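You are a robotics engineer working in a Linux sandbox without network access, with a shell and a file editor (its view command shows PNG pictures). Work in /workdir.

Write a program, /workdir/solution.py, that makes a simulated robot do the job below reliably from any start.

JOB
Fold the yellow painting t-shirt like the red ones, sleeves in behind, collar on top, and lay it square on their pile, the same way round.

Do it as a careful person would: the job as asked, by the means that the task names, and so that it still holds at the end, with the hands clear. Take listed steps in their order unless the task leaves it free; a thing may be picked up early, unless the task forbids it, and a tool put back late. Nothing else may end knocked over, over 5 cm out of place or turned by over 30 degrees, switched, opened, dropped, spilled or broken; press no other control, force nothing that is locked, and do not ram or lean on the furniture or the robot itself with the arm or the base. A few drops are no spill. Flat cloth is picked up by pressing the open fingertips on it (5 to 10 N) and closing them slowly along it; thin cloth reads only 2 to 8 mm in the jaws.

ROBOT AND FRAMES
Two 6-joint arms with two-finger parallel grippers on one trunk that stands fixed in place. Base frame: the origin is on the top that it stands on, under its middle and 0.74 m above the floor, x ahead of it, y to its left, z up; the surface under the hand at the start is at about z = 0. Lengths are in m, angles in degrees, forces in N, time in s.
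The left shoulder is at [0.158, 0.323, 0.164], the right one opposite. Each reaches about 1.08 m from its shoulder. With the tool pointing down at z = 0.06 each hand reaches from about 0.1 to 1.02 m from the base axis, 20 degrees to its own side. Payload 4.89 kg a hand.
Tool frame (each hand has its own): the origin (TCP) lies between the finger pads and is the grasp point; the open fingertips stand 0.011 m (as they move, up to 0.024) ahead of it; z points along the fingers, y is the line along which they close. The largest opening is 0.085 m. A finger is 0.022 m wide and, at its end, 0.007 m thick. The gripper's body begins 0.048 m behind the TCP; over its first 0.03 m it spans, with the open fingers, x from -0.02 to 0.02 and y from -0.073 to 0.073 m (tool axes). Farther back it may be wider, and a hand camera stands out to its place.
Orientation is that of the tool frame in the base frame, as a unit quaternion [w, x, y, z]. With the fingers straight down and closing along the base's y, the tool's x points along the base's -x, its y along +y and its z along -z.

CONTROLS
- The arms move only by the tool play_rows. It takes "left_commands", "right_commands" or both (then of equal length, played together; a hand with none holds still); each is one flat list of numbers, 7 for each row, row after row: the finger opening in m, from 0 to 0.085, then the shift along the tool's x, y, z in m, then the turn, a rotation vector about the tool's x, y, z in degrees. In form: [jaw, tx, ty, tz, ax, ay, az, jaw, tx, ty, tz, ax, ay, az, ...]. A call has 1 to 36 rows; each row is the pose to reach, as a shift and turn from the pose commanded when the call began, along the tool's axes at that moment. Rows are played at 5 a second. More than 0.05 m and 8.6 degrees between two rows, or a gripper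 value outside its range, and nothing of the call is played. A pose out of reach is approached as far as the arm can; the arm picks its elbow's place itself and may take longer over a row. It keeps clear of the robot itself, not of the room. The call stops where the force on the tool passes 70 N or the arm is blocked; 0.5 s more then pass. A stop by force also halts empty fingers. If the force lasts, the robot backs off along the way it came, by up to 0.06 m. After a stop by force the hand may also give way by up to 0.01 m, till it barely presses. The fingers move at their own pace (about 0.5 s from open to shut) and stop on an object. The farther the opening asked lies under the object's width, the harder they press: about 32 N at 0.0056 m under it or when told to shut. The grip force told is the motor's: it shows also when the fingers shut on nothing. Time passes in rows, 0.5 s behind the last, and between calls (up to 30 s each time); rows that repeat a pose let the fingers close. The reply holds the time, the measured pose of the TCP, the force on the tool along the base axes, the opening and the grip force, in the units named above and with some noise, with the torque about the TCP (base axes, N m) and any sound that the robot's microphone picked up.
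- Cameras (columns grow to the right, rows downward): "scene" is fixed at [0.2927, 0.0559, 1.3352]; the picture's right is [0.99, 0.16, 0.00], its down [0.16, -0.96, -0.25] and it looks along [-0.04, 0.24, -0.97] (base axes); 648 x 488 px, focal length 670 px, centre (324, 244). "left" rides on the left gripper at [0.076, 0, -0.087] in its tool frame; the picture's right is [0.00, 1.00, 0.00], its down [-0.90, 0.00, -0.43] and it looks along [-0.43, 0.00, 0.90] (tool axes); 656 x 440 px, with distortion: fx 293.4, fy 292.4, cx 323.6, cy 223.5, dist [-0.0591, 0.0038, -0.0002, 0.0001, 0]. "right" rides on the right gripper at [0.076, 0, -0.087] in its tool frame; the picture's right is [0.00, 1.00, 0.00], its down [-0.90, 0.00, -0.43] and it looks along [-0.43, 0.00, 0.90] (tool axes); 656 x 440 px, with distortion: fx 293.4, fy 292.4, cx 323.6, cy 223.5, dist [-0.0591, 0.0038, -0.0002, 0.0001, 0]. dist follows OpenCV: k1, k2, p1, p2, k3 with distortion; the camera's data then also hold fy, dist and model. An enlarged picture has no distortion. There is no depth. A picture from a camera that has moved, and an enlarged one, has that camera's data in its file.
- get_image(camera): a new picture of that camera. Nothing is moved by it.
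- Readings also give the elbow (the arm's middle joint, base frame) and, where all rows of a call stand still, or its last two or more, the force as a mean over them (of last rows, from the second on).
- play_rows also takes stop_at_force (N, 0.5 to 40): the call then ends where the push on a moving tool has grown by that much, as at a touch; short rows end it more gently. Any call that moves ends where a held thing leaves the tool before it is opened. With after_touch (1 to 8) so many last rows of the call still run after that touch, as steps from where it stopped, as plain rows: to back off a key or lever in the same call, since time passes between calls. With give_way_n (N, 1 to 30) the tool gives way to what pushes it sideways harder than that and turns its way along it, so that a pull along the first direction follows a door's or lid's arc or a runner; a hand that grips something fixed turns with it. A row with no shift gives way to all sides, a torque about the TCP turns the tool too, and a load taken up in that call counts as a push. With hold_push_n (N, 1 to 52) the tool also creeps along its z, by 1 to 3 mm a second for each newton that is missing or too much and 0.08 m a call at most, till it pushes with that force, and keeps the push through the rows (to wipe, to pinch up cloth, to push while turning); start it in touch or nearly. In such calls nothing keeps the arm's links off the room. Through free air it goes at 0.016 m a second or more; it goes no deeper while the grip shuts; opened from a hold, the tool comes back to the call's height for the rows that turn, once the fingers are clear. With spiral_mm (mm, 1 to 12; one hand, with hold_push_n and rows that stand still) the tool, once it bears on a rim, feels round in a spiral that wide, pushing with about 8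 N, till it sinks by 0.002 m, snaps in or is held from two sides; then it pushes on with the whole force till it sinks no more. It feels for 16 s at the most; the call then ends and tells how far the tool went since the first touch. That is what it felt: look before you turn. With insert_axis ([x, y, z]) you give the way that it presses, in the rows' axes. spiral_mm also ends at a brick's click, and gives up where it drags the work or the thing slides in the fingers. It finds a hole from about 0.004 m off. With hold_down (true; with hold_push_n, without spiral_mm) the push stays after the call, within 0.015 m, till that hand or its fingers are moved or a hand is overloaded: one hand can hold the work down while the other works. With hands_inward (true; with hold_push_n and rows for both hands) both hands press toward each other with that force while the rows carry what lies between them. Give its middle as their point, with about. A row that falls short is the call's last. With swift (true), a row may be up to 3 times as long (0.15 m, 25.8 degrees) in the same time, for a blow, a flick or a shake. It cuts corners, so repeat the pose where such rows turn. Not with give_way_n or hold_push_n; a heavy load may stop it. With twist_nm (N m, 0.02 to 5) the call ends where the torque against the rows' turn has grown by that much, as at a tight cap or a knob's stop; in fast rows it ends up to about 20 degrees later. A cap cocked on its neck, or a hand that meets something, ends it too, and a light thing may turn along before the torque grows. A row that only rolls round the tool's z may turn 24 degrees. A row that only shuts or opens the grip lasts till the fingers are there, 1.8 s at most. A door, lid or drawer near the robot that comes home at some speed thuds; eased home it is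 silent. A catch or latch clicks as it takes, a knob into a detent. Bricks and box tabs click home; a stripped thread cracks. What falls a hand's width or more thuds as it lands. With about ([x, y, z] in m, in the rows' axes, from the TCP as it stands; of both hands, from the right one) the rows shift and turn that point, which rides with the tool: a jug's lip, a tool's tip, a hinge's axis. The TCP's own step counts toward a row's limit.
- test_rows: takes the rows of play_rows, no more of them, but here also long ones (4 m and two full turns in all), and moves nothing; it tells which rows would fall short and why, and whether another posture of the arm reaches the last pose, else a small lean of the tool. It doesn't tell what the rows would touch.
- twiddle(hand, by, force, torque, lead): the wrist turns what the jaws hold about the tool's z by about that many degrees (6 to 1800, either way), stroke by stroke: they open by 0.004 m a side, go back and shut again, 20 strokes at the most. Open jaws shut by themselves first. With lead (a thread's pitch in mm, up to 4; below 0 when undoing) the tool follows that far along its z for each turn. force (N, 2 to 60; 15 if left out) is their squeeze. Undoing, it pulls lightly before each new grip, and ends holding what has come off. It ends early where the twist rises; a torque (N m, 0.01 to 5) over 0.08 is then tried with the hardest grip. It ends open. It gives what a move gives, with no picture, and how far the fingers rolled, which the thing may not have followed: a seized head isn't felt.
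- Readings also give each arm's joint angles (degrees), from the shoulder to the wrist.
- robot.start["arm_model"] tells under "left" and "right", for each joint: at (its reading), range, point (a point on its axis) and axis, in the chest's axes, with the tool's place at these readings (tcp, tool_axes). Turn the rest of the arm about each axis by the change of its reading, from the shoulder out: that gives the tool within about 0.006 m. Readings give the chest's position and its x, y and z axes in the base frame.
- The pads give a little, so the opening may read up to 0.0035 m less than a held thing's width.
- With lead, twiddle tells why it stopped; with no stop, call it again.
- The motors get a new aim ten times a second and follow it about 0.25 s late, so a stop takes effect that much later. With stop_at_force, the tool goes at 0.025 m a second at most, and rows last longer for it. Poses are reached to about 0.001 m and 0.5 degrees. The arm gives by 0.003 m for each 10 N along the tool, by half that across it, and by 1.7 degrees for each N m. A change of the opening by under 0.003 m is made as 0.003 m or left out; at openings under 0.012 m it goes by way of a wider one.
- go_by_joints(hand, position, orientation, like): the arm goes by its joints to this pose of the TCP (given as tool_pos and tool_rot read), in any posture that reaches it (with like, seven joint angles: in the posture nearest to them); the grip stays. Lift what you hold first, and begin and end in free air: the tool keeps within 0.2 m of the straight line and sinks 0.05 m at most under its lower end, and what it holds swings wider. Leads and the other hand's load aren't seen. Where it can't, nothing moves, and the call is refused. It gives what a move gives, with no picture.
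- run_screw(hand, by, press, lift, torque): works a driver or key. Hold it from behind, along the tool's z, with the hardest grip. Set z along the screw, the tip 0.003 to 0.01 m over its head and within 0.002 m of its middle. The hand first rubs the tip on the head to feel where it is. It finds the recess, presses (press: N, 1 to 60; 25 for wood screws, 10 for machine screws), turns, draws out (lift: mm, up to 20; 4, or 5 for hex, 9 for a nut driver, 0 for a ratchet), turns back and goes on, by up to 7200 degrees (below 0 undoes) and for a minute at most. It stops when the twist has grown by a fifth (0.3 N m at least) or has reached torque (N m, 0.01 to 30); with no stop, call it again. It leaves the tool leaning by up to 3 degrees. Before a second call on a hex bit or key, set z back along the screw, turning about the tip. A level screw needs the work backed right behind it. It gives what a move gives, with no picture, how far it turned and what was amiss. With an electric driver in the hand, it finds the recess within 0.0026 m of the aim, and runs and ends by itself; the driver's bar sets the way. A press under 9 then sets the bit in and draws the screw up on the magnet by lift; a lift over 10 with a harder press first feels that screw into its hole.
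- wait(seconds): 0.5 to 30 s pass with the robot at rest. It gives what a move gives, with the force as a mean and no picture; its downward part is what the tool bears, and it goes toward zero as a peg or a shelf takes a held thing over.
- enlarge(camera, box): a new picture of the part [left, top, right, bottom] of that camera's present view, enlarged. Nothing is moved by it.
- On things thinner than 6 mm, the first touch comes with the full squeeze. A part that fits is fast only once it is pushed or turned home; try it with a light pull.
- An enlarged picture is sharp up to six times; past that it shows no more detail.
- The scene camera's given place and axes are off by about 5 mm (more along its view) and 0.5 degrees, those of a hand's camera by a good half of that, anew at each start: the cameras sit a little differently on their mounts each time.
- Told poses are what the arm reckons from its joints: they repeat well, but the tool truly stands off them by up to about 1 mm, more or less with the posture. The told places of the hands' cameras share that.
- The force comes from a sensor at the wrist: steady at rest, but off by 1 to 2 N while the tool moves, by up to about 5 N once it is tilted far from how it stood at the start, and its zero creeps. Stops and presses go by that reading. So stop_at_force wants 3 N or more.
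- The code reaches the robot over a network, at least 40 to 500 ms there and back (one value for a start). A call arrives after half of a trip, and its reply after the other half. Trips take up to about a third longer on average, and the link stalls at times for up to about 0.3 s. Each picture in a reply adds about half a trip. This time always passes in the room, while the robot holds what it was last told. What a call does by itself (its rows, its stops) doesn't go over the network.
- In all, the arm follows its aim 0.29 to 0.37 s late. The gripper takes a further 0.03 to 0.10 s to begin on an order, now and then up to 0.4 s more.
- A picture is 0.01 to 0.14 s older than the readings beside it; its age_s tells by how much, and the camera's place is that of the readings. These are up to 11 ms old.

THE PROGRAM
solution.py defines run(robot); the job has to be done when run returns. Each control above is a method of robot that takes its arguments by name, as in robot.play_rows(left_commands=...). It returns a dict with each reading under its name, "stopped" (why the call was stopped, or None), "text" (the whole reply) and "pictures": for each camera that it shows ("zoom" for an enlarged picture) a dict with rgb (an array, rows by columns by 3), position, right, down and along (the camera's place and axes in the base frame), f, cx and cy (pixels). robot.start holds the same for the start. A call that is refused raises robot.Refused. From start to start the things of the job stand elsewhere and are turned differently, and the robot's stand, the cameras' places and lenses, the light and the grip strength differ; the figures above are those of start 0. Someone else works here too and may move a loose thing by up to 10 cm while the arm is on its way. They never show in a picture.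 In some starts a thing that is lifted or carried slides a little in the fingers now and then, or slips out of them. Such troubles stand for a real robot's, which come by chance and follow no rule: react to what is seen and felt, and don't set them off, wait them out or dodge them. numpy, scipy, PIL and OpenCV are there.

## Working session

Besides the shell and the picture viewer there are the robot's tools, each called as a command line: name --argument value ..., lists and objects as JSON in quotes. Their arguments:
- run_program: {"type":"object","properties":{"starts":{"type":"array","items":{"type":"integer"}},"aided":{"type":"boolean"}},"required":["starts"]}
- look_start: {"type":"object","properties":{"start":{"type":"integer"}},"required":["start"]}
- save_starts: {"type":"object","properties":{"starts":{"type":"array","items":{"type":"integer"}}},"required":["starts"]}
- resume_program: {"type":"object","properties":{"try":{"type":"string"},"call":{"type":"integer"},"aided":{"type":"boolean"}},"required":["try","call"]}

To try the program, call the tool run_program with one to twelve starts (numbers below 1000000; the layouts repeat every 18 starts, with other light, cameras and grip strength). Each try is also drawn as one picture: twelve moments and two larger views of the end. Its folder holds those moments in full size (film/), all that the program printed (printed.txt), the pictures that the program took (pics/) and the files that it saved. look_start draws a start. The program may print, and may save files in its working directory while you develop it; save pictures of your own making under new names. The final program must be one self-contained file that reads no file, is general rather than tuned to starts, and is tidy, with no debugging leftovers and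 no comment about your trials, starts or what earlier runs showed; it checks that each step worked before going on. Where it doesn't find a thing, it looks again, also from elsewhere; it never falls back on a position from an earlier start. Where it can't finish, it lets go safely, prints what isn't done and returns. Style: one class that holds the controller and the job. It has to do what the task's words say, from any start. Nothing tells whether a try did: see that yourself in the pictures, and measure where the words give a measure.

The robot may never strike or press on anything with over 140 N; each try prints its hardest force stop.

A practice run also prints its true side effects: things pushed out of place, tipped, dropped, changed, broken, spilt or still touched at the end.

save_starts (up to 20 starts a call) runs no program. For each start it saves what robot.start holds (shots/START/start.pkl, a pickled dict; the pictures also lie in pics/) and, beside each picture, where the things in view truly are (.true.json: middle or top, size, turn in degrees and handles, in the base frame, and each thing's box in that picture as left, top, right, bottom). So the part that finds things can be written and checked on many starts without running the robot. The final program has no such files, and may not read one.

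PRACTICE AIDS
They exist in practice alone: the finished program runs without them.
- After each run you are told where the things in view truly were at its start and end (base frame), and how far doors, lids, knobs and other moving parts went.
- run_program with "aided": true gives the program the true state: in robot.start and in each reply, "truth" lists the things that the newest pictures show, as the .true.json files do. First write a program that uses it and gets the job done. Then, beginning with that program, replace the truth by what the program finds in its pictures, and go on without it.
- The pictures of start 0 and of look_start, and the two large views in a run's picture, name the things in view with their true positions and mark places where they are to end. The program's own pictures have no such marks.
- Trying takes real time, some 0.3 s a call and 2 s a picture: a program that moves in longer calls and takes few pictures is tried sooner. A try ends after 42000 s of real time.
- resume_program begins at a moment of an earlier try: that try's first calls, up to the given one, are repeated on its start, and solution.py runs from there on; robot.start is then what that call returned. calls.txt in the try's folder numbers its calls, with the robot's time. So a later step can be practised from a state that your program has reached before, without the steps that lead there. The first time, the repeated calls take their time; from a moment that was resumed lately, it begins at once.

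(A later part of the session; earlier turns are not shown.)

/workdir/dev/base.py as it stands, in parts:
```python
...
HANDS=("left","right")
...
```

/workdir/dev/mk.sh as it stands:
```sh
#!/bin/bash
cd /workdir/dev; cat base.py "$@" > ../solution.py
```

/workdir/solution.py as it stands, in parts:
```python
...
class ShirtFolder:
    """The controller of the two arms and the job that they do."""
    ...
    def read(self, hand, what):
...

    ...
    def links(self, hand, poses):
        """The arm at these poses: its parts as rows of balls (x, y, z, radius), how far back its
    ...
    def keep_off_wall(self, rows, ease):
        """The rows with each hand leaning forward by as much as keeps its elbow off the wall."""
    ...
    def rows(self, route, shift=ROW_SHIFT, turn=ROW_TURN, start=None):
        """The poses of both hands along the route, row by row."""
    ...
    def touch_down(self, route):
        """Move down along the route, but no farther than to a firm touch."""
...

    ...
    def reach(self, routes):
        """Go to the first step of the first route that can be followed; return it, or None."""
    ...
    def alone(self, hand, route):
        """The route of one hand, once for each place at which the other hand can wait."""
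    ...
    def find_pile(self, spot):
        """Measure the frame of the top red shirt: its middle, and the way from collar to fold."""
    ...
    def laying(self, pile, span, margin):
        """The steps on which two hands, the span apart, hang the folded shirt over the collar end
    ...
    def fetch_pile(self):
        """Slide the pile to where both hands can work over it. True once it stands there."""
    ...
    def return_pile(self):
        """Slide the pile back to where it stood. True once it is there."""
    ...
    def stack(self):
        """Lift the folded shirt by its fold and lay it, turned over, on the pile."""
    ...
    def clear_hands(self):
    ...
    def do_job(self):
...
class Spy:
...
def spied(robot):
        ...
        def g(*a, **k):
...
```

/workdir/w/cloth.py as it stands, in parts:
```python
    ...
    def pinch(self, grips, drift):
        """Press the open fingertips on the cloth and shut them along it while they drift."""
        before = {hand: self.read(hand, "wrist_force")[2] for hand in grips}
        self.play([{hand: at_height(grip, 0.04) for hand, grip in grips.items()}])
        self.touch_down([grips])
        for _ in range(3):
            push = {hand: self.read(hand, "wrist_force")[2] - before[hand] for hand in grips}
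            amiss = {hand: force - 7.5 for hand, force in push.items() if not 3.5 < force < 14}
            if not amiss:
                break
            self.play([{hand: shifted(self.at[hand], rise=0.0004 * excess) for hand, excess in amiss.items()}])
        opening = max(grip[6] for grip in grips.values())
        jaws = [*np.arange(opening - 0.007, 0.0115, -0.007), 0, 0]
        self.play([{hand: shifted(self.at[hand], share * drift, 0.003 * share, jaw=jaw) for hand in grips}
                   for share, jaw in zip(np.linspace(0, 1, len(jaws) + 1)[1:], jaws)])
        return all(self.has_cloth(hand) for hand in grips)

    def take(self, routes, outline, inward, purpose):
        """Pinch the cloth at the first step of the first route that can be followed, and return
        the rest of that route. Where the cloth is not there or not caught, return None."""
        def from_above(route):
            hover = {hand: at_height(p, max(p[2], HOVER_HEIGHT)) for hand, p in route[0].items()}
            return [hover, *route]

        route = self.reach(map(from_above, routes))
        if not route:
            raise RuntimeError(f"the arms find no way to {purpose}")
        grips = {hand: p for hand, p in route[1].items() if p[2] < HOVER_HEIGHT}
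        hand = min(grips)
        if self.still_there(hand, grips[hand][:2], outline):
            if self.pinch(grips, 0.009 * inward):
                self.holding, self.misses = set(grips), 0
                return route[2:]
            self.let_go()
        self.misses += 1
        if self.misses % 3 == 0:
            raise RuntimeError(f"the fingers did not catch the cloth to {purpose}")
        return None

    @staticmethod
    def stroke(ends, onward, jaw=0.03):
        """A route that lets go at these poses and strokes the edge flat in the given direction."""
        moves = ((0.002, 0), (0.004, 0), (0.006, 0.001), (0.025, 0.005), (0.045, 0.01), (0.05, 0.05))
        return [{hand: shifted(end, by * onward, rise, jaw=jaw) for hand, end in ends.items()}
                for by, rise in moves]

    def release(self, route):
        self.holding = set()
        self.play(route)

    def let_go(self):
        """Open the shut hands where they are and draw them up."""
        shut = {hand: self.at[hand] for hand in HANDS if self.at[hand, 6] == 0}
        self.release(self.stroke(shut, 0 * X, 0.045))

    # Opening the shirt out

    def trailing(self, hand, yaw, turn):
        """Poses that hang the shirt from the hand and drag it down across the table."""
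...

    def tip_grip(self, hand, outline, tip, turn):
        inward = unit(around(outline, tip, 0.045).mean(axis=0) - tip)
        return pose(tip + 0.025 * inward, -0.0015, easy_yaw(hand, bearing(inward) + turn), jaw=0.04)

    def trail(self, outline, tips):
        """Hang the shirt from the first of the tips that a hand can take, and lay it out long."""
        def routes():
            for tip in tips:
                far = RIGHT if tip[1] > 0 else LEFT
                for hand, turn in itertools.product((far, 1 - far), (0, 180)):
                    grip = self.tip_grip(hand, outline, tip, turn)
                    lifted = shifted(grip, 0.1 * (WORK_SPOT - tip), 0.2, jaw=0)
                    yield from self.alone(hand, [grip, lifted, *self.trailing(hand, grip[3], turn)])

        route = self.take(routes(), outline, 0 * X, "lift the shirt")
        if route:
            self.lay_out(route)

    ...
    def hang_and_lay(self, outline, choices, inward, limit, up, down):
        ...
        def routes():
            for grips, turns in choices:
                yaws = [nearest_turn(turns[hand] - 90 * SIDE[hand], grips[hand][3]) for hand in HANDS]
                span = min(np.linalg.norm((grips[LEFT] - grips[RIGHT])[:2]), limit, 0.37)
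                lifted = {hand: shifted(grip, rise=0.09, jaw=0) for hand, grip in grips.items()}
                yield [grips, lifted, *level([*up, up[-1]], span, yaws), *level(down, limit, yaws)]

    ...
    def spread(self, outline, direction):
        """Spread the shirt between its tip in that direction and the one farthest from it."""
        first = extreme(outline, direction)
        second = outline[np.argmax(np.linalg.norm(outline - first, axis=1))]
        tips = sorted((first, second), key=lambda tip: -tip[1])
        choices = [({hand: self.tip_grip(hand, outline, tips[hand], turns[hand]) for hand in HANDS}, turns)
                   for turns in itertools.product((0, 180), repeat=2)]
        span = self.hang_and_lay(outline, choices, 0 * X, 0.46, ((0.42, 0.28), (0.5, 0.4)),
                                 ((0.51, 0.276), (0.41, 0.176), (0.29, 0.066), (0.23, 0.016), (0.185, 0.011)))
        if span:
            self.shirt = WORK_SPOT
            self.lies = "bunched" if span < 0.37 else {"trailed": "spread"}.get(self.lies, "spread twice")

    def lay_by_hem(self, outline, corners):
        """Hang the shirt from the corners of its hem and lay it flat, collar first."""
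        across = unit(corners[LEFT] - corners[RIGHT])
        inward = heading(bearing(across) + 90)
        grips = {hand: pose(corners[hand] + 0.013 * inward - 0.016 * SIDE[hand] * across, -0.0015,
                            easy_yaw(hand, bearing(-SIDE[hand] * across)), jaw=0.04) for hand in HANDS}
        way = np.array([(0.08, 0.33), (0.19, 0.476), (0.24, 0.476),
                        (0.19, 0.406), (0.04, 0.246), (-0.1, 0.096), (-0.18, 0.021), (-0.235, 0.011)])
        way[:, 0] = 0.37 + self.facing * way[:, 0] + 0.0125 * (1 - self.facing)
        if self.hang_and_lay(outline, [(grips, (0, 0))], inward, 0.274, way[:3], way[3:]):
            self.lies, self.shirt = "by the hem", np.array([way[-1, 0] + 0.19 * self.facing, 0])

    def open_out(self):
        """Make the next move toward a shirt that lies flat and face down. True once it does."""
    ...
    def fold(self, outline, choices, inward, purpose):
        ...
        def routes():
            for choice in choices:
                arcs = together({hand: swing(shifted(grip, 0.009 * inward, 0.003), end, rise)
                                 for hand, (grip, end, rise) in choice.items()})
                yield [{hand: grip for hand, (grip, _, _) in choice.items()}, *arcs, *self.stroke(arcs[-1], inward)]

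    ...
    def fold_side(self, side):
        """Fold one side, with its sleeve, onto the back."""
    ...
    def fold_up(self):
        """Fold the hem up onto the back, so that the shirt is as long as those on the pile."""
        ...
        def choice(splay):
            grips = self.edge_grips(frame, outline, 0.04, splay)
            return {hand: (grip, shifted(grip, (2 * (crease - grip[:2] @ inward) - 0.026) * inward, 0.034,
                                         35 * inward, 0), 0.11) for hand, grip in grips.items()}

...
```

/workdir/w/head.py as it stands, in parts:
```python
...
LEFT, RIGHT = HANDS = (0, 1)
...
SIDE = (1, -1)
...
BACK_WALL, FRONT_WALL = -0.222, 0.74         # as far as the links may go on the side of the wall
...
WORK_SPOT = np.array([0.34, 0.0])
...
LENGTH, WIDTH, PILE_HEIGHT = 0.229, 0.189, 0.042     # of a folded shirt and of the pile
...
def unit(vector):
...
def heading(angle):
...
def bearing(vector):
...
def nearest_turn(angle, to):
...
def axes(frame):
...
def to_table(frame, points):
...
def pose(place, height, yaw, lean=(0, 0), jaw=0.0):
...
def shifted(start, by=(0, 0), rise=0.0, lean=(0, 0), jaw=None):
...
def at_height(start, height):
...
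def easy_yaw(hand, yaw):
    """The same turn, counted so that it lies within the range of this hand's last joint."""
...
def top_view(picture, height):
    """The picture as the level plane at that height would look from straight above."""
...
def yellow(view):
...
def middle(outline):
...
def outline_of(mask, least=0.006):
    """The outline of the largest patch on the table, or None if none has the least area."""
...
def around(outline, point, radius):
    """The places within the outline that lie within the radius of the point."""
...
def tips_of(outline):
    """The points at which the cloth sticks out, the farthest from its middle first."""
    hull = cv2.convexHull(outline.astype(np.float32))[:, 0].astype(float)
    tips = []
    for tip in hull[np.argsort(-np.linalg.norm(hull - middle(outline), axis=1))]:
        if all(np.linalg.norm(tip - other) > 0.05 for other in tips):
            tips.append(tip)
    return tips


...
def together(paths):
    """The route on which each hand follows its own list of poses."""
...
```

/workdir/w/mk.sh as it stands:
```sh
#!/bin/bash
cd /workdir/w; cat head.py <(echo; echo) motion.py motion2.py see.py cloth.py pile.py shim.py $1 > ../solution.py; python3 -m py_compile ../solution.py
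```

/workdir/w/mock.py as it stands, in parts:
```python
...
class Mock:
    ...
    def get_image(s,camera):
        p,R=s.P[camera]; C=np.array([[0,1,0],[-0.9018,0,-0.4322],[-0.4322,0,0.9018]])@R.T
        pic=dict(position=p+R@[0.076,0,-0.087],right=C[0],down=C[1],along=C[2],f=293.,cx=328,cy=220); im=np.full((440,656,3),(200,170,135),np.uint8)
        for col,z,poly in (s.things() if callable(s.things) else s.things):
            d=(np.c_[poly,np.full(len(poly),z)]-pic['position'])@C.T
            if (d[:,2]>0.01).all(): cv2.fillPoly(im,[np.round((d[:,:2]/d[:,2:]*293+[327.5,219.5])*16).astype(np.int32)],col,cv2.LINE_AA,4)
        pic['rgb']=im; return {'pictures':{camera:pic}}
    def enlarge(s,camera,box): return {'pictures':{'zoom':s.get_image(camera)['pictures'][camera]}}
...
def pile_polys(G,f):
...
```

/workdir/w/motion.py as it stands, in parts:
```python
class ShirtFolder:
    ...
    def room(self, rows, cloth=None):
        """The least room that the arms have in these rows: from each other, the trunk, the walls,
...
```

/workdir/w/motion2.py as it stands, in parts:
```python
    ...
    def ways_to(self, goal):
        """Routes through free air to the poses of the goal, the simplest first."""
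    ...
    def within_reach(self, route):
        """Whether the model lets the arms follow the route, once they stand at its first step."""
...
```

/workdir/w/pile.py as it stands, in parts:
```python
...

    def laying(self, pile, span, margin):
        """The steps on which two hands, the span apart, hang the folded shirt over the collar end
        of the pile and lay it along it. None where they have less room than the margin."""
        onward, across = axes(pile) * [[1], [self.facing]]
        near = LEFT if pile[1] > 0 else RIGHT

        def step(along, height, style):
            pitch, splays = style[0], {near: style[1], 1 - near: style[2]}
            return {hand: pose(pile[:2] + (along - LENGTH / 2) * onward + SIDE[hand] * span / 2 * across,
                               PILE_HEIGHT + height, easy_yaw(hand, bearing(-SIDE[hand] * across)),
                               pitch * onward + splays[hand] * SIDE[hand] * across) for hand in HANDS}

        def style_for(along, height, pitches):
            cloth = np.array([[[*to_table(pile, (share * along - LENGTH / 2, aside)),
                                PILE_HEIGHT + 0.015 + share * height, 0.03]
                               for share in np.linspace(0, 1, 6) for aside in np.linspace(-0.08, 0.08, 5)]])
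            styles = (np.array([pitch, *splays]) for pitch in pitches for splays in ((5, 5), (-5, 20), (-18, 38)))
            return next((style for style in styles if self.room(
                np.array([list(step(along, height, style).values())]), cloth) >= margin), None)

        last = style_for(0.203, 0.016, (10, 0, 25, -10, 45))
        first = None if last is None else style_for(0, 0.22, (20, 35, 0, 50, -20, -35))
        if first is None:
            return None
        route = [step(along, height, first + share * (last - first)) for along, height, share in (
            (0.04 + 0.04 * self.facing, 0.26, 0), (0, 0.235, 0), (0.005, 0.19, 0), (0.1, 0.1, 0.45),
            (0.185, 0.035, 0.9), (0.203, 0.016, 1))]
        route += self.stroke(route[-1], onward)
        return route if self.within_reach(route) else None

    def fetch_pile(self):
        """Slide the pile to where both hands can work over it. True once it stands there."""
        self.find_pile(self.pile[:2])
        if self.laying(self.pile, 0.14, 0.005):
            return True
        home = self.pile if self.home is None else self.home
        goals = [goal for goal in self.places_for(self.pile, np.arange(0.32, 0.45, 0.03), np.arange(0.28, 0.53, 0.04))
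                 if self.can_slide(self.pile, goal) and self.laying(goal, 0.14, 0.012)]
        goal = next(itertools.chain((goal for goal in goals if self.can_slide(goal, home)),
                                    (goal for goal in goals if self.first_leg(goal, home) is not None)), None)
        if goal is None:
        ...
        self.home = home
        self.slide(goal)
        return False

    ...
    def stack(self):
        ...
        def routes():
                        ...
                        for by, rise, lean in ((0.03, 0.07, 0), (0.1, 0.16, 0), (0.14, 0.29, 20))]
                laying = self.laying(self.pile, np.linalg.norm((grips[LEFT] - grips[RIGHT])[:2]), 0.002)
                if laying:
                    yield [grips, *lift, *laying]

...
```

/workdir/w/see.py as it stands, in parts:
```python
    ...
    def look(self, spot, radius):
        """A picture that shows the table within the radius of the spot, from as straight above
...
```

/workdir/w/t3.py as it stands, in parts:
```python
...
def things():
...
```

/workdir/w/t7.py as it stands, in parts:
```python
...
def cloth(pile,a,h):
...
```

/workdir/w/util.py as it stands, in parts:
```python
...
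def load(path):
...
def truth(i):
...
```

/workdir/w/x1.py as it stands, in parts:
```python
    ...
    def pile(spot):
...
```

```bash
cd /workdir/w; python3 - <<'E'
h=open('head.py').read()
h=h.replace('''    """The points at which the cloth sticks out, the farthest from its middle first."""''','''    """The points at which the cloth sticks out, those with the least cloth about them first."""''')
h=h.replace('''    for tip in hull[np.argsort(-np.linalg.norm(hull - middle(outline), axis=1))]:''','''    for tip in sorted(hull, key=lambda point: len(around(outline, point, 0.12))):''')
open('head.py','w').write(h)
c=open('cloth.py').read()
c=c.replace('''        self.touch_down([grips])
''','''        self.touch_down([{hand: at_height(self.at[hand], 0.00018 * np.hypot(*self.at[hand, 4:6]) - 0.0015)
                          for hand in grips}])
''')
c=c.replace('''    def take(self, routes''','''    def meets_evenly(self, grips):
        """Whether both fingers of each hand come down on the table together."""
        step = np.array([grips.get(hand, self.at[hand]) for hand in HANDS])
        leaning = self.keep_off_wall(step[None], 0)[0]
        return all(abs(leaning[hand, 4:6] @ heading(grip[3] + 90)) < 8 or grip[2] > 0 for hand, grip in grips.items())

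    def take(self, routes''')
c=c.replace('''        route = self.reach(map(from_above, routes))''','''        route = self.reach(from_above(route) for route in routes if self.meets_evenly(route[0]))''')
c=c.replace("-0.0015,\n","0,\n").replace("-0.0015, ","0, ")
a=c.index('    def tip_grip('); b=c.index('        route = self.take(routes(), outline, 0 * X, "lift')
c=c[:a]+'''    @staticmethod
    def tip_grips(hand, outline, tip):
        """The poses in which the hand can pinch across the tip, each with its turn from the cloth."""
        inward = unit(around(outline, tip, 0.045).mean(axis=0) - tip)
        return [(pose(tip + 0.025 * inward, 0, easy_yaw(hand, bearing(inward) + turn), lean * inward, 0.04), turn)
                for lean in (0, 20, 35) for turn in (0, 180)]

    def trail(self, outline, tips):
        """Hang the shirt from the first of the tips that a hand can take, and lay it out long."""
        def routes():
            for tip in tips:
                near = LEFT if tip[1] > 0 else RIGHT
                for hand in (near, 1 - near):
                    for grip, turn in self.tip_grips(hand, outline, tip):
                        lifted = shifted(grip, 0.2 * (WORK_SPOT - tip), 0.2, jaw=0)
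                        yield from self.alone(hand, [grip, lifted, *self.trailing(hand, grip[3], turn)])

'''+c[b:]
c=c.replace('''        choices = [({hand: self.tip_grip(hand, outline, tips[hand], turns[hand]) for hand in HANDS}, turns)
                   for turns in itertools.product((0, 180), repeat=2)]
''','''        choices = sorted(itertools.product(*(self.tip_grips(hand, outline, tips[hand]) for hand in HANDS)),
                         key=lambda choice: sum(np.hypot(*grip[4:6]) + turn / 20 for grip, turn in choice))
''')
c=c.replace('''            for grips, turns in choices:
                yaws = [nearest_turn(turns[hand] - 90 * SIDE[hand], grips[hand][3]) for hand in HANDS]
''','''            for choice in choices:
                grips = {hand: grip for hand, (grip, _) in enumerate(choice)}
                yaws = [nearest_turn(turn - 90 * side, grip[3]) for side, (grip, turn) in zip(SIDE, choice)]
''')
c=c.replace("((0.51, 0.276), (0.41, 0.176), (0.29, 0.066), (0.23, 0.016), (0.185, 0.011))","((0.53, 0.276), (0.435, 0.176), (0.315, 0.066), (0.255, 0.016), (0.215, 0.011))")
c=c.replace("((0.42, 0.28), (0.5, 0.4))","((0.43, 0.28), (0.51, 0.4))")
c=c.replace('''        grips = {hand: pose(corners[hand] + 0.013 * inward - 0.016 * SIDE[hand] * across, 0,
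                            easy_yaw(hand, bearing(-SIDE[hand] * across)), jaw=0.04) for hand in HANDS}''','''        grips = [(pose(corners[hand] + 0.013 * inward - 0.016 * SIDE[hand] * across, 0,
                       easy_yaw(hand, bearing(-SIDE[hand] * across)), jaw=0.04), 0) for hand in HANDS]''')
c=c.replace("[(grips, (0, 0))]","[grips]").replace("inward, 0.034,","inward, 0.0325,")
open('cloth.py','w').write(c)
E
cat > x4.py <<'E'
def run(robot):
    spy,s=spied(robot); s.do_job()
E
./mk.sh x4.py
cat > d3.py <<'E'
# dry run of the whole job with scripted cloth shapes
from mock import *; import time,glob
G=runpy.run_path('/workdir/solution.py'); globals().update({k:v for k,v in G.items() if k[0]!='_'})
def fr(i):
    o=np.array(truth(i)['shirt']['own_corners'])[:,:2]; return np.array([*o[3],bearing(o[2]-o[3])])
def ol(f,z=0.006): return outline_of(yellow(top_view(load('/workdir/runs/'+f),z)))
HEAP=np.load('heap.npy'); YEL=(215,165,50)
TRAIL=ol('007_start0/pics/023_left')+[0.02,0.06]; DIAG=ol('009_start0/pics/040_left')+[0.015,0]; SLV=ol('009_start0/pics/060_left')+[0.045,0]
FLAT=ol('011_start0/pics/073_left'); STRIP=ol('015_start0/pics/096_left'); PACK=ol('015_start0/pics/108_left',0.012)
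for i in map(int,sys.argv[1:] or range(18)):
    T=truth(i)['top']; W=dict(pile=np.array([*T['centre'][:2],T['yaw']-90]),poly=to_table(fr(i),HEAP),z=0.006)
    m=Mock(i,lambda:pile_polys(G,W['pile'])+[(YEL,W['z'],W['poly'])]); s=ShirtFolder(m); t=time.time(); out=[]
    s.find_pile(W['pile'][:2]); f=s.facing=1 if heading(s.pile[2])[0]>0 else -1; s.walls=[BACK_WALL,9] if f>0 else [-9,FRONT_WALL]; s.shirt=middle(W['poly'])
    p=s.pinch
    def pinch(g,d): out.append(' '.join('%s%d/%d'%('LR'[h],g[h][3],np.hypot(*s.at[h,4:6])) for h in g)); return p(g,d)
    s.pinch=pinch; sl=s.slide
    def slide(g): out.append('slide %s'%g.round(2)); sl(g); W['pile']=g
    s.slide=slide
    rot=lambda P,c:P if f>0 else np.array([2*c,0])-P
    try:
        s.open_out(); W['poly']=rot(TRAIL,0.34); s.open_out(); W['poly']=DIAG*[1,f]; s.lies='spread'; s.open_out(); W['poly']=SLV*[1,f]; s.open_out()
        W['poly']=rot(FLAT,0.3825); assert s.open_out(),s.lies
        s.fold_side(1); s.fold_side(-1); W['poly']=rot(STRIP,0.3825); s.fold_up(); W['poly']=rot(PACK,0.3825); W['z']=0.012
        while not s.fetch_pile(): pass
        s.stack()
        while not s.return_pile(): pass
        s.clear_hands()
    except RuntimeError as e: out.append('ERROR %s'%e)
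    print(i,round(m.t),round(time.time()-t,1),' | '.join(out),flush=True)
E
python3 d3.py
```

```text
0 177 0.9 L-32/24 | L-98/0 R90/0 | L-160/0 R52/12 | L-97/0 R82/0 | R180/22 L-179/0 | L-87/0 R92/3 | L-86/0 R93/0
1 156 1.0 L-74/35 | L-98/0 R90/0 | L-160/0 R52/12 | L-97/0 R82/0 | R180/22 L-179/0 | L-87/0 R92/3 | ERROR the arms find no way to carry the shirt to the pile
2 197 2.8 L-75/0 | L-98/0 R90/0 | L-160/0 R52/12 | L-97/0 R82/0 | R180/22 L-179/0 | L-87/0 R92/3 | slide [ 0.32  0.36 10.81] | L-86/0 R93/0 | slide [ 0.32  0.48 22.81]
3 235 4.2 R129/0 | L-148/0 R75/0 | L-51/0 R150/0 | L-82/0 R97/0 | R180/0 L-179/0 | L-179/0 R180/0 | L-87/0 R92/0 | slide [  0.35  -0.44 157.86] | slide [  0.38  -0.36 157.82] | L-86/0 R93/0 | slide [  0.33  -0.58 181.86] | slide [  0.27  -0.59 181.86]
4 198 3.0 L-63/19 | L-98/0 R90/0 | L-160/0 R52/12 | L-97/0 R82/0 | R180/22 L-179/0 | L-87/0 R92/3 | slide [0.41 0.52 3.08] | slide [0.41 0.36 3.44] | L-86/0 R93/0 | slide [0.43 0.47 3.08] | ERROR the arms find no way to slide the pile
5 196 2.4 L-39/20 | L-98/0 R90/0 | L-160/0 R52/12 | L-97/0 R82/0 | R180/22 L-179/0 | L-87/0 R92/3 | slide [0.32 0.4  3.08] | L-86/0 R93/0 | slide [0.29 0.46 3.08]
6 186 2.9 L-58/28 | L-98/0 R90/0 | L-160/0 R52/12 | L-97/0 R82/0 | R180/22 L-179/0 | L-87/0 R92/3 | slide [0.32 0.4  9.18] | L-86/0 R93/0 | slide [ 0.3   0.52 21.18] | ERROR the arms find no way to slide the pile
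7 161 1.8 R134/0 | L-148/0 R75/0 | L-51/0 R150/0 | L-82/0 R97/0 | R180/0 L-179/0 | L-179/0 R180/0 | L-87/0 R92/0 | ERROR the pile stands where two hands cannot lay the shirt on it
8 196 1.7 L-50/20 | L-98/0 R90/0 | L-160/0 R52/12 | L-97/0 R82/0 | R180/22 L-179/0 | L-87/0 R92/3 | slide [  0.41   0.44 361.51] | L-86/0 R93/0 | slide [  0.39   0.48 361.51]
9 196 2.2 L-58/5 | L-98/0 R90/0 | L-160/0 R52/12 | L-97/0 R82/0 | R180/22 L-179/0 | L-87/0 R92/3 | slide [0.32 0.4  7.48] | L-86/0 R93/0 | slide [ 0.34  0.5  19.48]
10 211 4.4 L-59/36 | L-98/0 R90/0 | L-160/0 R52/12 | L-97/0 R82/0 | R180/22 L-179/0 | L-87/0 R92/3 | slide [  0.32   0.4  347.82] | L-86/0 R93/0 | slide [  0.39   0.62 347.82] | slide [  0.31   0.51 335.82]
11 159 2.1 R-36/0 | L-148/0 R75/0 | L-51/0 R150/0 | L-82/0 R97/0 | R180/0 L-179/0 | L-179/0 R180/0 | L-87/0 R92/0 | ERROR the pile stands where two hands cannot lay the shirt on it
12 155 0.9 L-61/28 | L-98/0 R90/0 | L-160/0 R52/12 | L-97/0 R82/0 | R180/22 L-179/0 | L-87/0 R92/3 | ERROR the arms find no way to carry the shirt to the pile
13 196 2.6 L-65/0 | L-98/0 R90/0 | L-160/0 R52/12 | L-97/0 R82/0 | R180/22 L-179/0 | L-87/0 R92/3 | slide [0.32 0.4  6.07] | L-86/0 R93/0 | slide [ 0.29  0.5  18.07]
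14 197 3.5 L-35/35 | L-98/0 R90/0 | L-160/0 R52/12 | L-97/0 R82/0 | R180/22 L-179/0 | L-87/0 R92/3 | slide [ 0.32  0.36 15.35] | L-86/0 R93/0 | slide [ 0.32  0.46 27.35]
15 187 2.1 L-56/23 | L-98/0 R90/0 | L-160/0 R52/12 | L-97/0 R82/0 | R180/22 L-179/0 | L-87/0 R92/3 | slide [0.38 0.36 8.99] | L-86/0 R93/0 | slide [ 0.37  0.61 32.99] | ERROR the arms find no way to slide the pile
16 155 0.9 L-25/30 | L-98/0 R90/0 | L-160/0 R52/12 | L-97/0 R82/0 | R180/22 L-179/0 | L-87/0 R92/3 | ERROR the arms find no way to carry the shirt to the pile
17 181 1.0 L-76/30 | L-98/0 R90/0 | L-160/0 R52/12 | L-97/0 R82/0 | R180/22 L-179/0 | L-87/0 R92/3 | L-86/0 R93/0
```

```bash
cd /workdir/w; cat dbg.py; python3 - <<'E'
m=open('mock.py').read()
a=m.index("        for col,z,poly in"); b=m.index("        pic['rgb']=im")
m=m[:a]+'''        v,u=np.indices((440,656)); ray=np.dstack([(u-327.5)/293,(v-219.5)/293,u*0+1.])@C; ray[...,2]=np.minimum(ray[...,2],-1e-3)
        for col,z,poly in (s.things() if callable(s.things) else s.things):
            top=cv2.fillPoly(np.zeros((2000,1000),np.uint8),[np.round((poly+[0.1,1])*1000).astype(np.int32)],1)
            q=((pic['position']+ray*((z-pic['position'][2])/ray[...,2:]))[...,:2]+[0.1,1])*1000
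            im[cv2.remap(top,np.clip(q,-5,3000).astype(np.float32),None,cv2.INTER_NEAREST)>0]=col
'''+m[b:]
open('mock.py','w').write(m)
E
cat > why.py <<'E'
import numpy as np
def why(s,rows,cloth=None):
    arms=[s.links(h,rows[:,h]) for h in (0,1)]; P={}
    def gap(a,b): return (np.linalg.norm(a[:,:,None,:3]-b[:,None,:,:3],axis=3)-a[:,:,None,3]-b[:,None,:,3]).min(axis=(1,2))
    mv=[np.concatenate([a['arm'],a['wrist'],a['hand']],axis=1) for a in arms]; P['arms']=gap(*mv)-0.005
    for h,a in enumerate(arms):
        x,y,z,r=mv[h].T; n='LR'[h]
        P[n+'reach']=np.where(a['reaches'],1,-1.); P[n+'rear']=np.where(a['rear']>s.walls[0],1,-1.); P[n+'post']=(np.hypot(x,y)-r-0.05).min(0); P[n+'front']=(s.walls[1]+0.02-x-r).min(0); P[n+'table']=(z-r+0.02).min(0)
        P[n+'wrist-root']=gap(a['wrist'],a['root'][:,3:])-0.044; P[n+'hand-root']=gap(a['hand'],a['root'])-0.04; P[n+'root-other']=gap(mv[1-h],a['root'])-0.035
        if cloth is not None: P[n+'cloth']=gap(np.concatenate([a['root'],a['arm'],a['wrist']],axis=1),cloth)
    return [(k,round(v.min(),3),'%d/%d'%(v.argmin(),len(v)),rows[v.argmin(),:,:6].round(2).tolist()) for k,v in P.items() if v.min()<0]
def whyroute(s,route):
    first=np.array([route[0].get(h,s.at[h]) for h in (0,1)]); return why(s,s.rows(route,0.07,20,s.keep_off_wall(first[None],0)[0]))
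E
cat > d4.py <<'E'
from mock import *; from why import *
G=runpy.run_path('/workdir/solution.py'); globals().update({k:v for k,v in G.items() if k[0]!='_'})
for i in map(int,sys.argv[1:]):
    T=truth(i)['top']; pile=np.array([*T['centre'][:2],T['yaw']-90]); s=ShirtFolder(Mock(i,[]))
    s.facing=1 if heading(pile[2])[0]>0 else -1; s.walls=[BACK_WALL,9] if s.facing>0 else [-9,FRONT_WALL]
    R=[]; w=s.within_reach
    s.within_reach=lambda r:(R.append(r),w(r))[1]
    r=s.laying(pile,0.14,0.005); print(i,pile,bool(r),R and (R[0][0][0][4:6].round(),R[0][0][1][4:6].round(),R[0][-1][0][4:6].round(),R[0][-1][1][4:6].round(),whyroute(s,R[0])))
E
python3 d4.py 0 1 2 4 6 8 9 10 12 14 16 17
```

```text
import numpy as np
def why(s,G,rows):
    out={}; B=[]
    for h in (0,1):
        L=s.links(h,rows[:,h]); mv=np.concatenate([L['arm'],L['wrist'],L['hand']],1); B.append(np.concatenate([L['root'],mv],1))
        out[h]=dict(reach=np.flatnonzero(~L['reaches']).tolist(),rear=L['rear'].min().round(3),post=(np.hypot(mv[...,0],mv[...,1])-mv[...,3]-0.05).min().round(3),front=(mv[...,0]+mv[...,3]).max().round(3),low=(mv[...,2]-mv[...,3]).min().round(3),own=s.gap(L['hand'],L['root']).min().round(3),ownw=s.gap(L['wrist'],L['root'][:,3:]).min().round(3),lean=np.abs(rows[:,h,4]).max().round())
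    out['gap']=s.gap(*B).min().round(3); return str(out).replace('np.float64','')
0 [ 0.31   0.433 -5.   ] True (array([ 48., -22.]), array([ 46., -42.]), array([10.,  4.]), array([10., -6.]), [])
1 [  0.325   0.494 -29.   ] True (array([ 46., -20.]), array([ 41., -29.]), array([11., -0.]), array([ 6., -9.]), [])
2 [ 0.321  0.476 23.   ] False (array([39., -3.]), array([ 47., -21.]), array([ 16., -13.]), array([ 24., -31.]), [('Rreach', np.float64(-1.0), '0/15', [[0.26, 0.53, 0.3, -67.0, 39.25, -2.89], [0.32, 0.4, 0.3, 113.0, 47.07, -21.3]])])
4 [0.428 0.465 3.   ] False (array([20., -4.]), array([ 21., -19.]), array([10., -4.]), array([ 11., -19.]), [('Rreach', np.float64(-1.0), '0/15', [[0.39, 0.53, 0.3, -87.0, 20.23, -3.95], [0.4, 0.39, 0.3, 93.0, 21.02, -18.93]])])
6 [ 0.297  0.518 21.   ] False (array([39., -4.]), array([ 46., -23.]), array([ 16., -13.]), array([ 23., -32.]), [('Rreach', np.float64(-1.0), '0/15', [[0.24, 0.57, 0.3, -69.0, 39.13, -4.26], [0.29, 0.44, 0.3, 111.0, 46.29, -22.93]])])
8 [0.392 0.479 2.   ] False (array([20., -4.]), array([ 21., -19.]), array([10., -5.]), array([ 11., -20.]), [('Rreach', np.float64(-1.0), '0/15', [[0.36, 0.55, 0.3, -88.0, 20.16, -4.3], [0.36, 0.41, 0.3, 92.0, 20.69, -19.29]])])
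9 [ 0.336  0.504 19.   ] False (array([ 25., -11.]), array([ 31., -29.]), array([ 15., -14.]), array([ 22., -33.]), [('Rreach', np.float64(-1.0), '13/15', [[0.44, 0.61, 0.07, -71.0, 15.32, -13.76], [0.49, 0.48, 0.07, 109.0, 21.83, -32.67]])])
10 [  0.313   0.511 -24.   ] False (array([ 48., -16.]), array([ 44., -25.]), array([11.,  1.]), array([ 7., -9.]), [('Rreach', np.float64(-1.0), '0/15', [[0.31, 0.59, 0.3, -114.0, 47.71, -15.77], [0.25, 0.46, 0.3, 66.0, 43.64, -24.9]])])
12 [  0.33    0.444 -16.   ] True (array([ 32., -14.]), array([ 28., -29.]), array([11.,  2.]), array([ 8., -8.]), [])
14 [ 0.324  0.462 27.   ] False (array([39., -0.]), array([ 48., -18.]), array([ 17., -11.]), array([ 26., -29.]), [('Rreach', np.float64(-1.0), '0/15', [[0.26, 0.51, 0.3, -63.0, 39.36, -0.15], [0.33, 0.38, 0.3, 117.0, 48.44, -17.97]])])
16 [  0.387   0.447 -21.   ] True (array([ 17., -12.]), array([ 12., -26.]), array([11.,  1.]), array([ 8., -8.]), [])
17 [0.352 0.467 3.   ] True (array([20., -4.]), array([ 21., -19.]), array([10., -4.]), array([ 11., -19.]), [])
```

```bash
cd /workdir/w; python3 - <<'E'
c=open('pile.py').read()
a=c.index('    def laying('); b=c.index('    def fetch_pile')
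c=c[:a]+'''    def layings(self, pile, span, margin):
        """Routes on which two hands, the span apart, hang the folded shirt over the collar end of
        the pile and lay it along it, with at least the margin of room. A style of leaning is the
        pitch of both hands, and how far the nearer and the farther one lean apart."""
        onward, across = axes(pile) * [[1], [self.facing]]
        near = LEFT if pile[1] > 0 else RIGHT

        def step(along, height, style):
            pitch, splays = style[0], {near: style[1], 1 - near: style[2]}
            return {hand: pose(pile[:2] + (along - LENGTH / 2) * onward + SIDE[hand] * span / 2 * across,
                               PILE_HEIGHT + height, easy_yaw(hand, bearing(-SIDE[hand] * across)),
                               pitch * onward + splays[hand] * SIDE[hand] * across) for hand in HANDS}

        def fits(along, height, style):
            cloth = np.array([[[*to_table(pile, (share * along - LENGTH / 2, aside)),
                                PILE_HEIGHT + 0.015 + share * height, 0.03]
                               for share in np.linspace(0, 1, 6) for aside in np.linspace(-0.08, 0.08, 5)]])
            return self.room(np.array([list(step(along, height, style).values())]), cloth) >= margin

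        def styles(pitches, *places):
            every = (np.array([pitch, *splays]) for splays in ((5, 5), (-5, 20), (-18, 38)) for pitch in pitches)
            return list(itertools.islice((s for s in every if all(fits(*place, s) for place in places)), 3))

        lasts = styles((10, 0, 25, -10, 45), (0.203, 0.016), (0.253, 0.066))
        firsts = lasts and styles((20, 35, 0, 50, -20, -35), (0, 0.235), (0.005, 0.19))
        for first, last in itertools.product(firsts, lasts):
            route = [step(along, height, first + share * (last - first)) for along, height, share in (
                (0, 0.235, 0), (0.005, 0.19, 0), (0.1, 0.1, 0.45), (0.185, 0.035, 0.9), (0.203, 0.016, 1))]
            beside = {hand: shifted(p, 0.05 * X - 0.12 * SIDE[near] * Y, 0.015) for hand, p in route[0].items()}
            route = [beside, *route, *self.stroke(route[-1], onward)]
            if self.within_reach(route):
                yield route

'''+c[b:]
c=c.replace("if self.laying(self.pile, 0.14, 0.005):","if any(self.layings(self.pile, 0.14, 0.005)):")
c=c.replace("and self.laying(goal, 0.14, 0.012)]","and any(self.layings(goal, 0.14, 0.012))]")
c=c.replace('''                laying = self.laying(self.pile, np.linalg.norm((grips[LEFT] - grips[RIGHT])[:2]), 0.002)
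                if laying:
''','''                for laying in self.layings(self.pile, np.linalg.norm((grips[LEFT] - grips[RIGHT])[:2]), 0):
''')
open('pile.py','w').write(c)
d=open('d3.py').read()
d=d.replace("        s.stack()\n","        s.stack(); s.look(s.pile[:2],0.17)\n").replace("from mock import *;","from mock import *; from why import *;")
d=d.replace("    rot=lambda","""    rc=s.reach
    def reach(routes):
        routes=list(routes) if os.environ.get('V') else routes; r=rc(routes)
        if r is None and os.environ.get('V') and routes and len(routes[0])>1:
            for q in routes[:int(os.environ['V'])]:
                print('  route',whyroute(s,q))
                if s.within_reach(q):
                    for w in s.ways_to(q[0]): print('     way',why(s,s.rows(w,0.07,20)))
        return r
    s.reach=reach
    rot=lambda""")
open('d3.py','w').write(d)
E
./mk.sh x4.py; python3 d3.py | cut -c1-330
```

```text
0 190 1.6 L-25/30 | L-102/0 R31/0 | L-157/0 R52/10 | L-97/0 R82/0 | L-179/23 R180/0 | R179/22 L-180/0 | L-87/0 R92/3 | L-86/0 R93/0
1 192 1.6 L-75/29 | L-102/0 R31/0 | L-157/0 R52/10 | L-97/0 R82/0 | L-179/23 R180/0 | R179/22 L-180/0 | L-87/0 R92/3 | L-86/0 R93/0
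2 190 1.6 L-79/0 | L-102/0 R31/0 | L-157/0 R52/10 | L-97/0 R82/0 | L-179/22 R180/0 | R179/22 L-180/0 | L-87/0 R92/3 | L-86/0 R93/0
3 229 4.0 R136/0 | L-147/0 R75/0 | L-52/0 R152/0 | L-82/0 R97/0 | R180/0 L-179/0 | L-179/0 R180/0 | L-87/0 R92/0 | slide [  0.38  -0.4  158.24] | L-85/0 R94/0 | slide [  0.33  -0.58 182.24] | slide [  0.27  -0.59 182.24]
4 189 1.6 L-63/20 | L-102/0 R31/0 | L-157/0 R52/10 | L-97/0 R82/0 | L-179/22 R180/0 | R179/22 L-180/0 | L-87/0 R92/3 | L-86/0 R93/0
5 208 3.7 L-34/20 | L-102/0 R31/0 | L-157/0 R52/10 | L-97/0 R82/0 | L-179/22 R180/0 | R179/22 L-180/0 | L-87/0 R92/3 | slide [0.32 0.4  3.81] | L-86/0 R93/0 | slide [0.29 0.46 3.81]
6 191 1.7 L-59/28 | L-102/0 R31/0 | L-157/0 R52/10 | L-97/0 R82/0 | L-179/23 R180/0 | R179/22 L-180/0 | L-87/0 R92/3 | L-86/0 R93/0
7 165 2.6 R140/0 | L-147/0 R75/0 | L-52/0 R152/0 | L-82/0 R97/0 | R180/0 L-179/0 | L-179/0 R180/0 | L-87/0 R92/0 | ERROR the pile stands where two hands cannot lay the shirt on it
8 189 1.7 L-39/19 | L-102/0 R31/0 | L-157/0 R52/10 | L-97/0 R82/0 | L-179/23 R180/0 | R179/22 L-180/0 | L-87/0 R92/3 | L-86/0 R93/0
9 190 1.7 L-58/5 | L-102/0 R31/0 | L-157/0 R52/10 | L-97/0 R82/0 | L-179/22 R180/0 | R179/22 L-180/0 | L-87/0 R92/3 | L-86/0 R93/0
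10 190 1.7 L-60/36 | L-102/0 R31/0 | L-157/0 R52/10 | L-97/0 R82/0 | L-179/22 R180/0 | R179/22 L-180/0 | L-87/0 R92/3 | L-86/0 R93/0
11 163 3.1 R-41/0 | L-147/0 R75/0 | L-52/0 R152/0 | L-82/0 R97/0 | R180/0 L-179/0 | L-179/0 R180/0 | L-87/0 R92/0 | ERROR the pile stands where two hands cannot lay the shirt on it
12 190 1.6 L-51/29 | L-102/0 R31/0 | L-157/0 R52/10 | L-97/0 R82/0 | L-179/22 R180/0 | R179/22 L-180/0 | L-87/0 R92/3 | L-86/0 R93/0
13 209 4.3 L-73/0 | L-102/0 R31/0 | L-157/0 R52/10 | L-97/0 R82/0 | L-179/22 R180/0 | R179/22 L-180/0 | L-87/0 R92/3 | slide [ 0.32  0.44 18.01] | L-86/0 R93/0 | slide [ 0.29  0.5  18.01]
14 190 1.8 L-35/35 | L-102/0 R31/0 | L-157/0 R52/10 | L-97/0 R82/0 | L-179/22 R180/0 | R179/22 L-180/0 | L-87/0 R92/3 | L-86/0 R93/0
15 210 4.0 L-59/35 | L-102/0 R31/0 | L-157/0 R52/10 | L-97/0 R82/0 | L-179/23 R180/0 | R179/22 L-180/0 | L-87/0 R92/3 | slide [ 0.38  0.48 20.88] | L-86/0 R93/0 | slide [ 0.37  0.61 32.88]
16 190 1.7 L-33/30 | L-102/0 R31/0 | L-157/0 R52/10 | L-97/0 R82/0 | L-179/22 R180/0 | R179/22 L-180/0 | L-87/0 R92/3 | L-86/0 R93/0
17 192 1.7 L-79/30 | L-102/0 R31/0 | L-157/0 R52/10 | L-97/0 R82/0 | L-179/23 R180/0 | R179/22 L-180/0 | L-87/0 R92/3 | L-86/0 R93/0
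```

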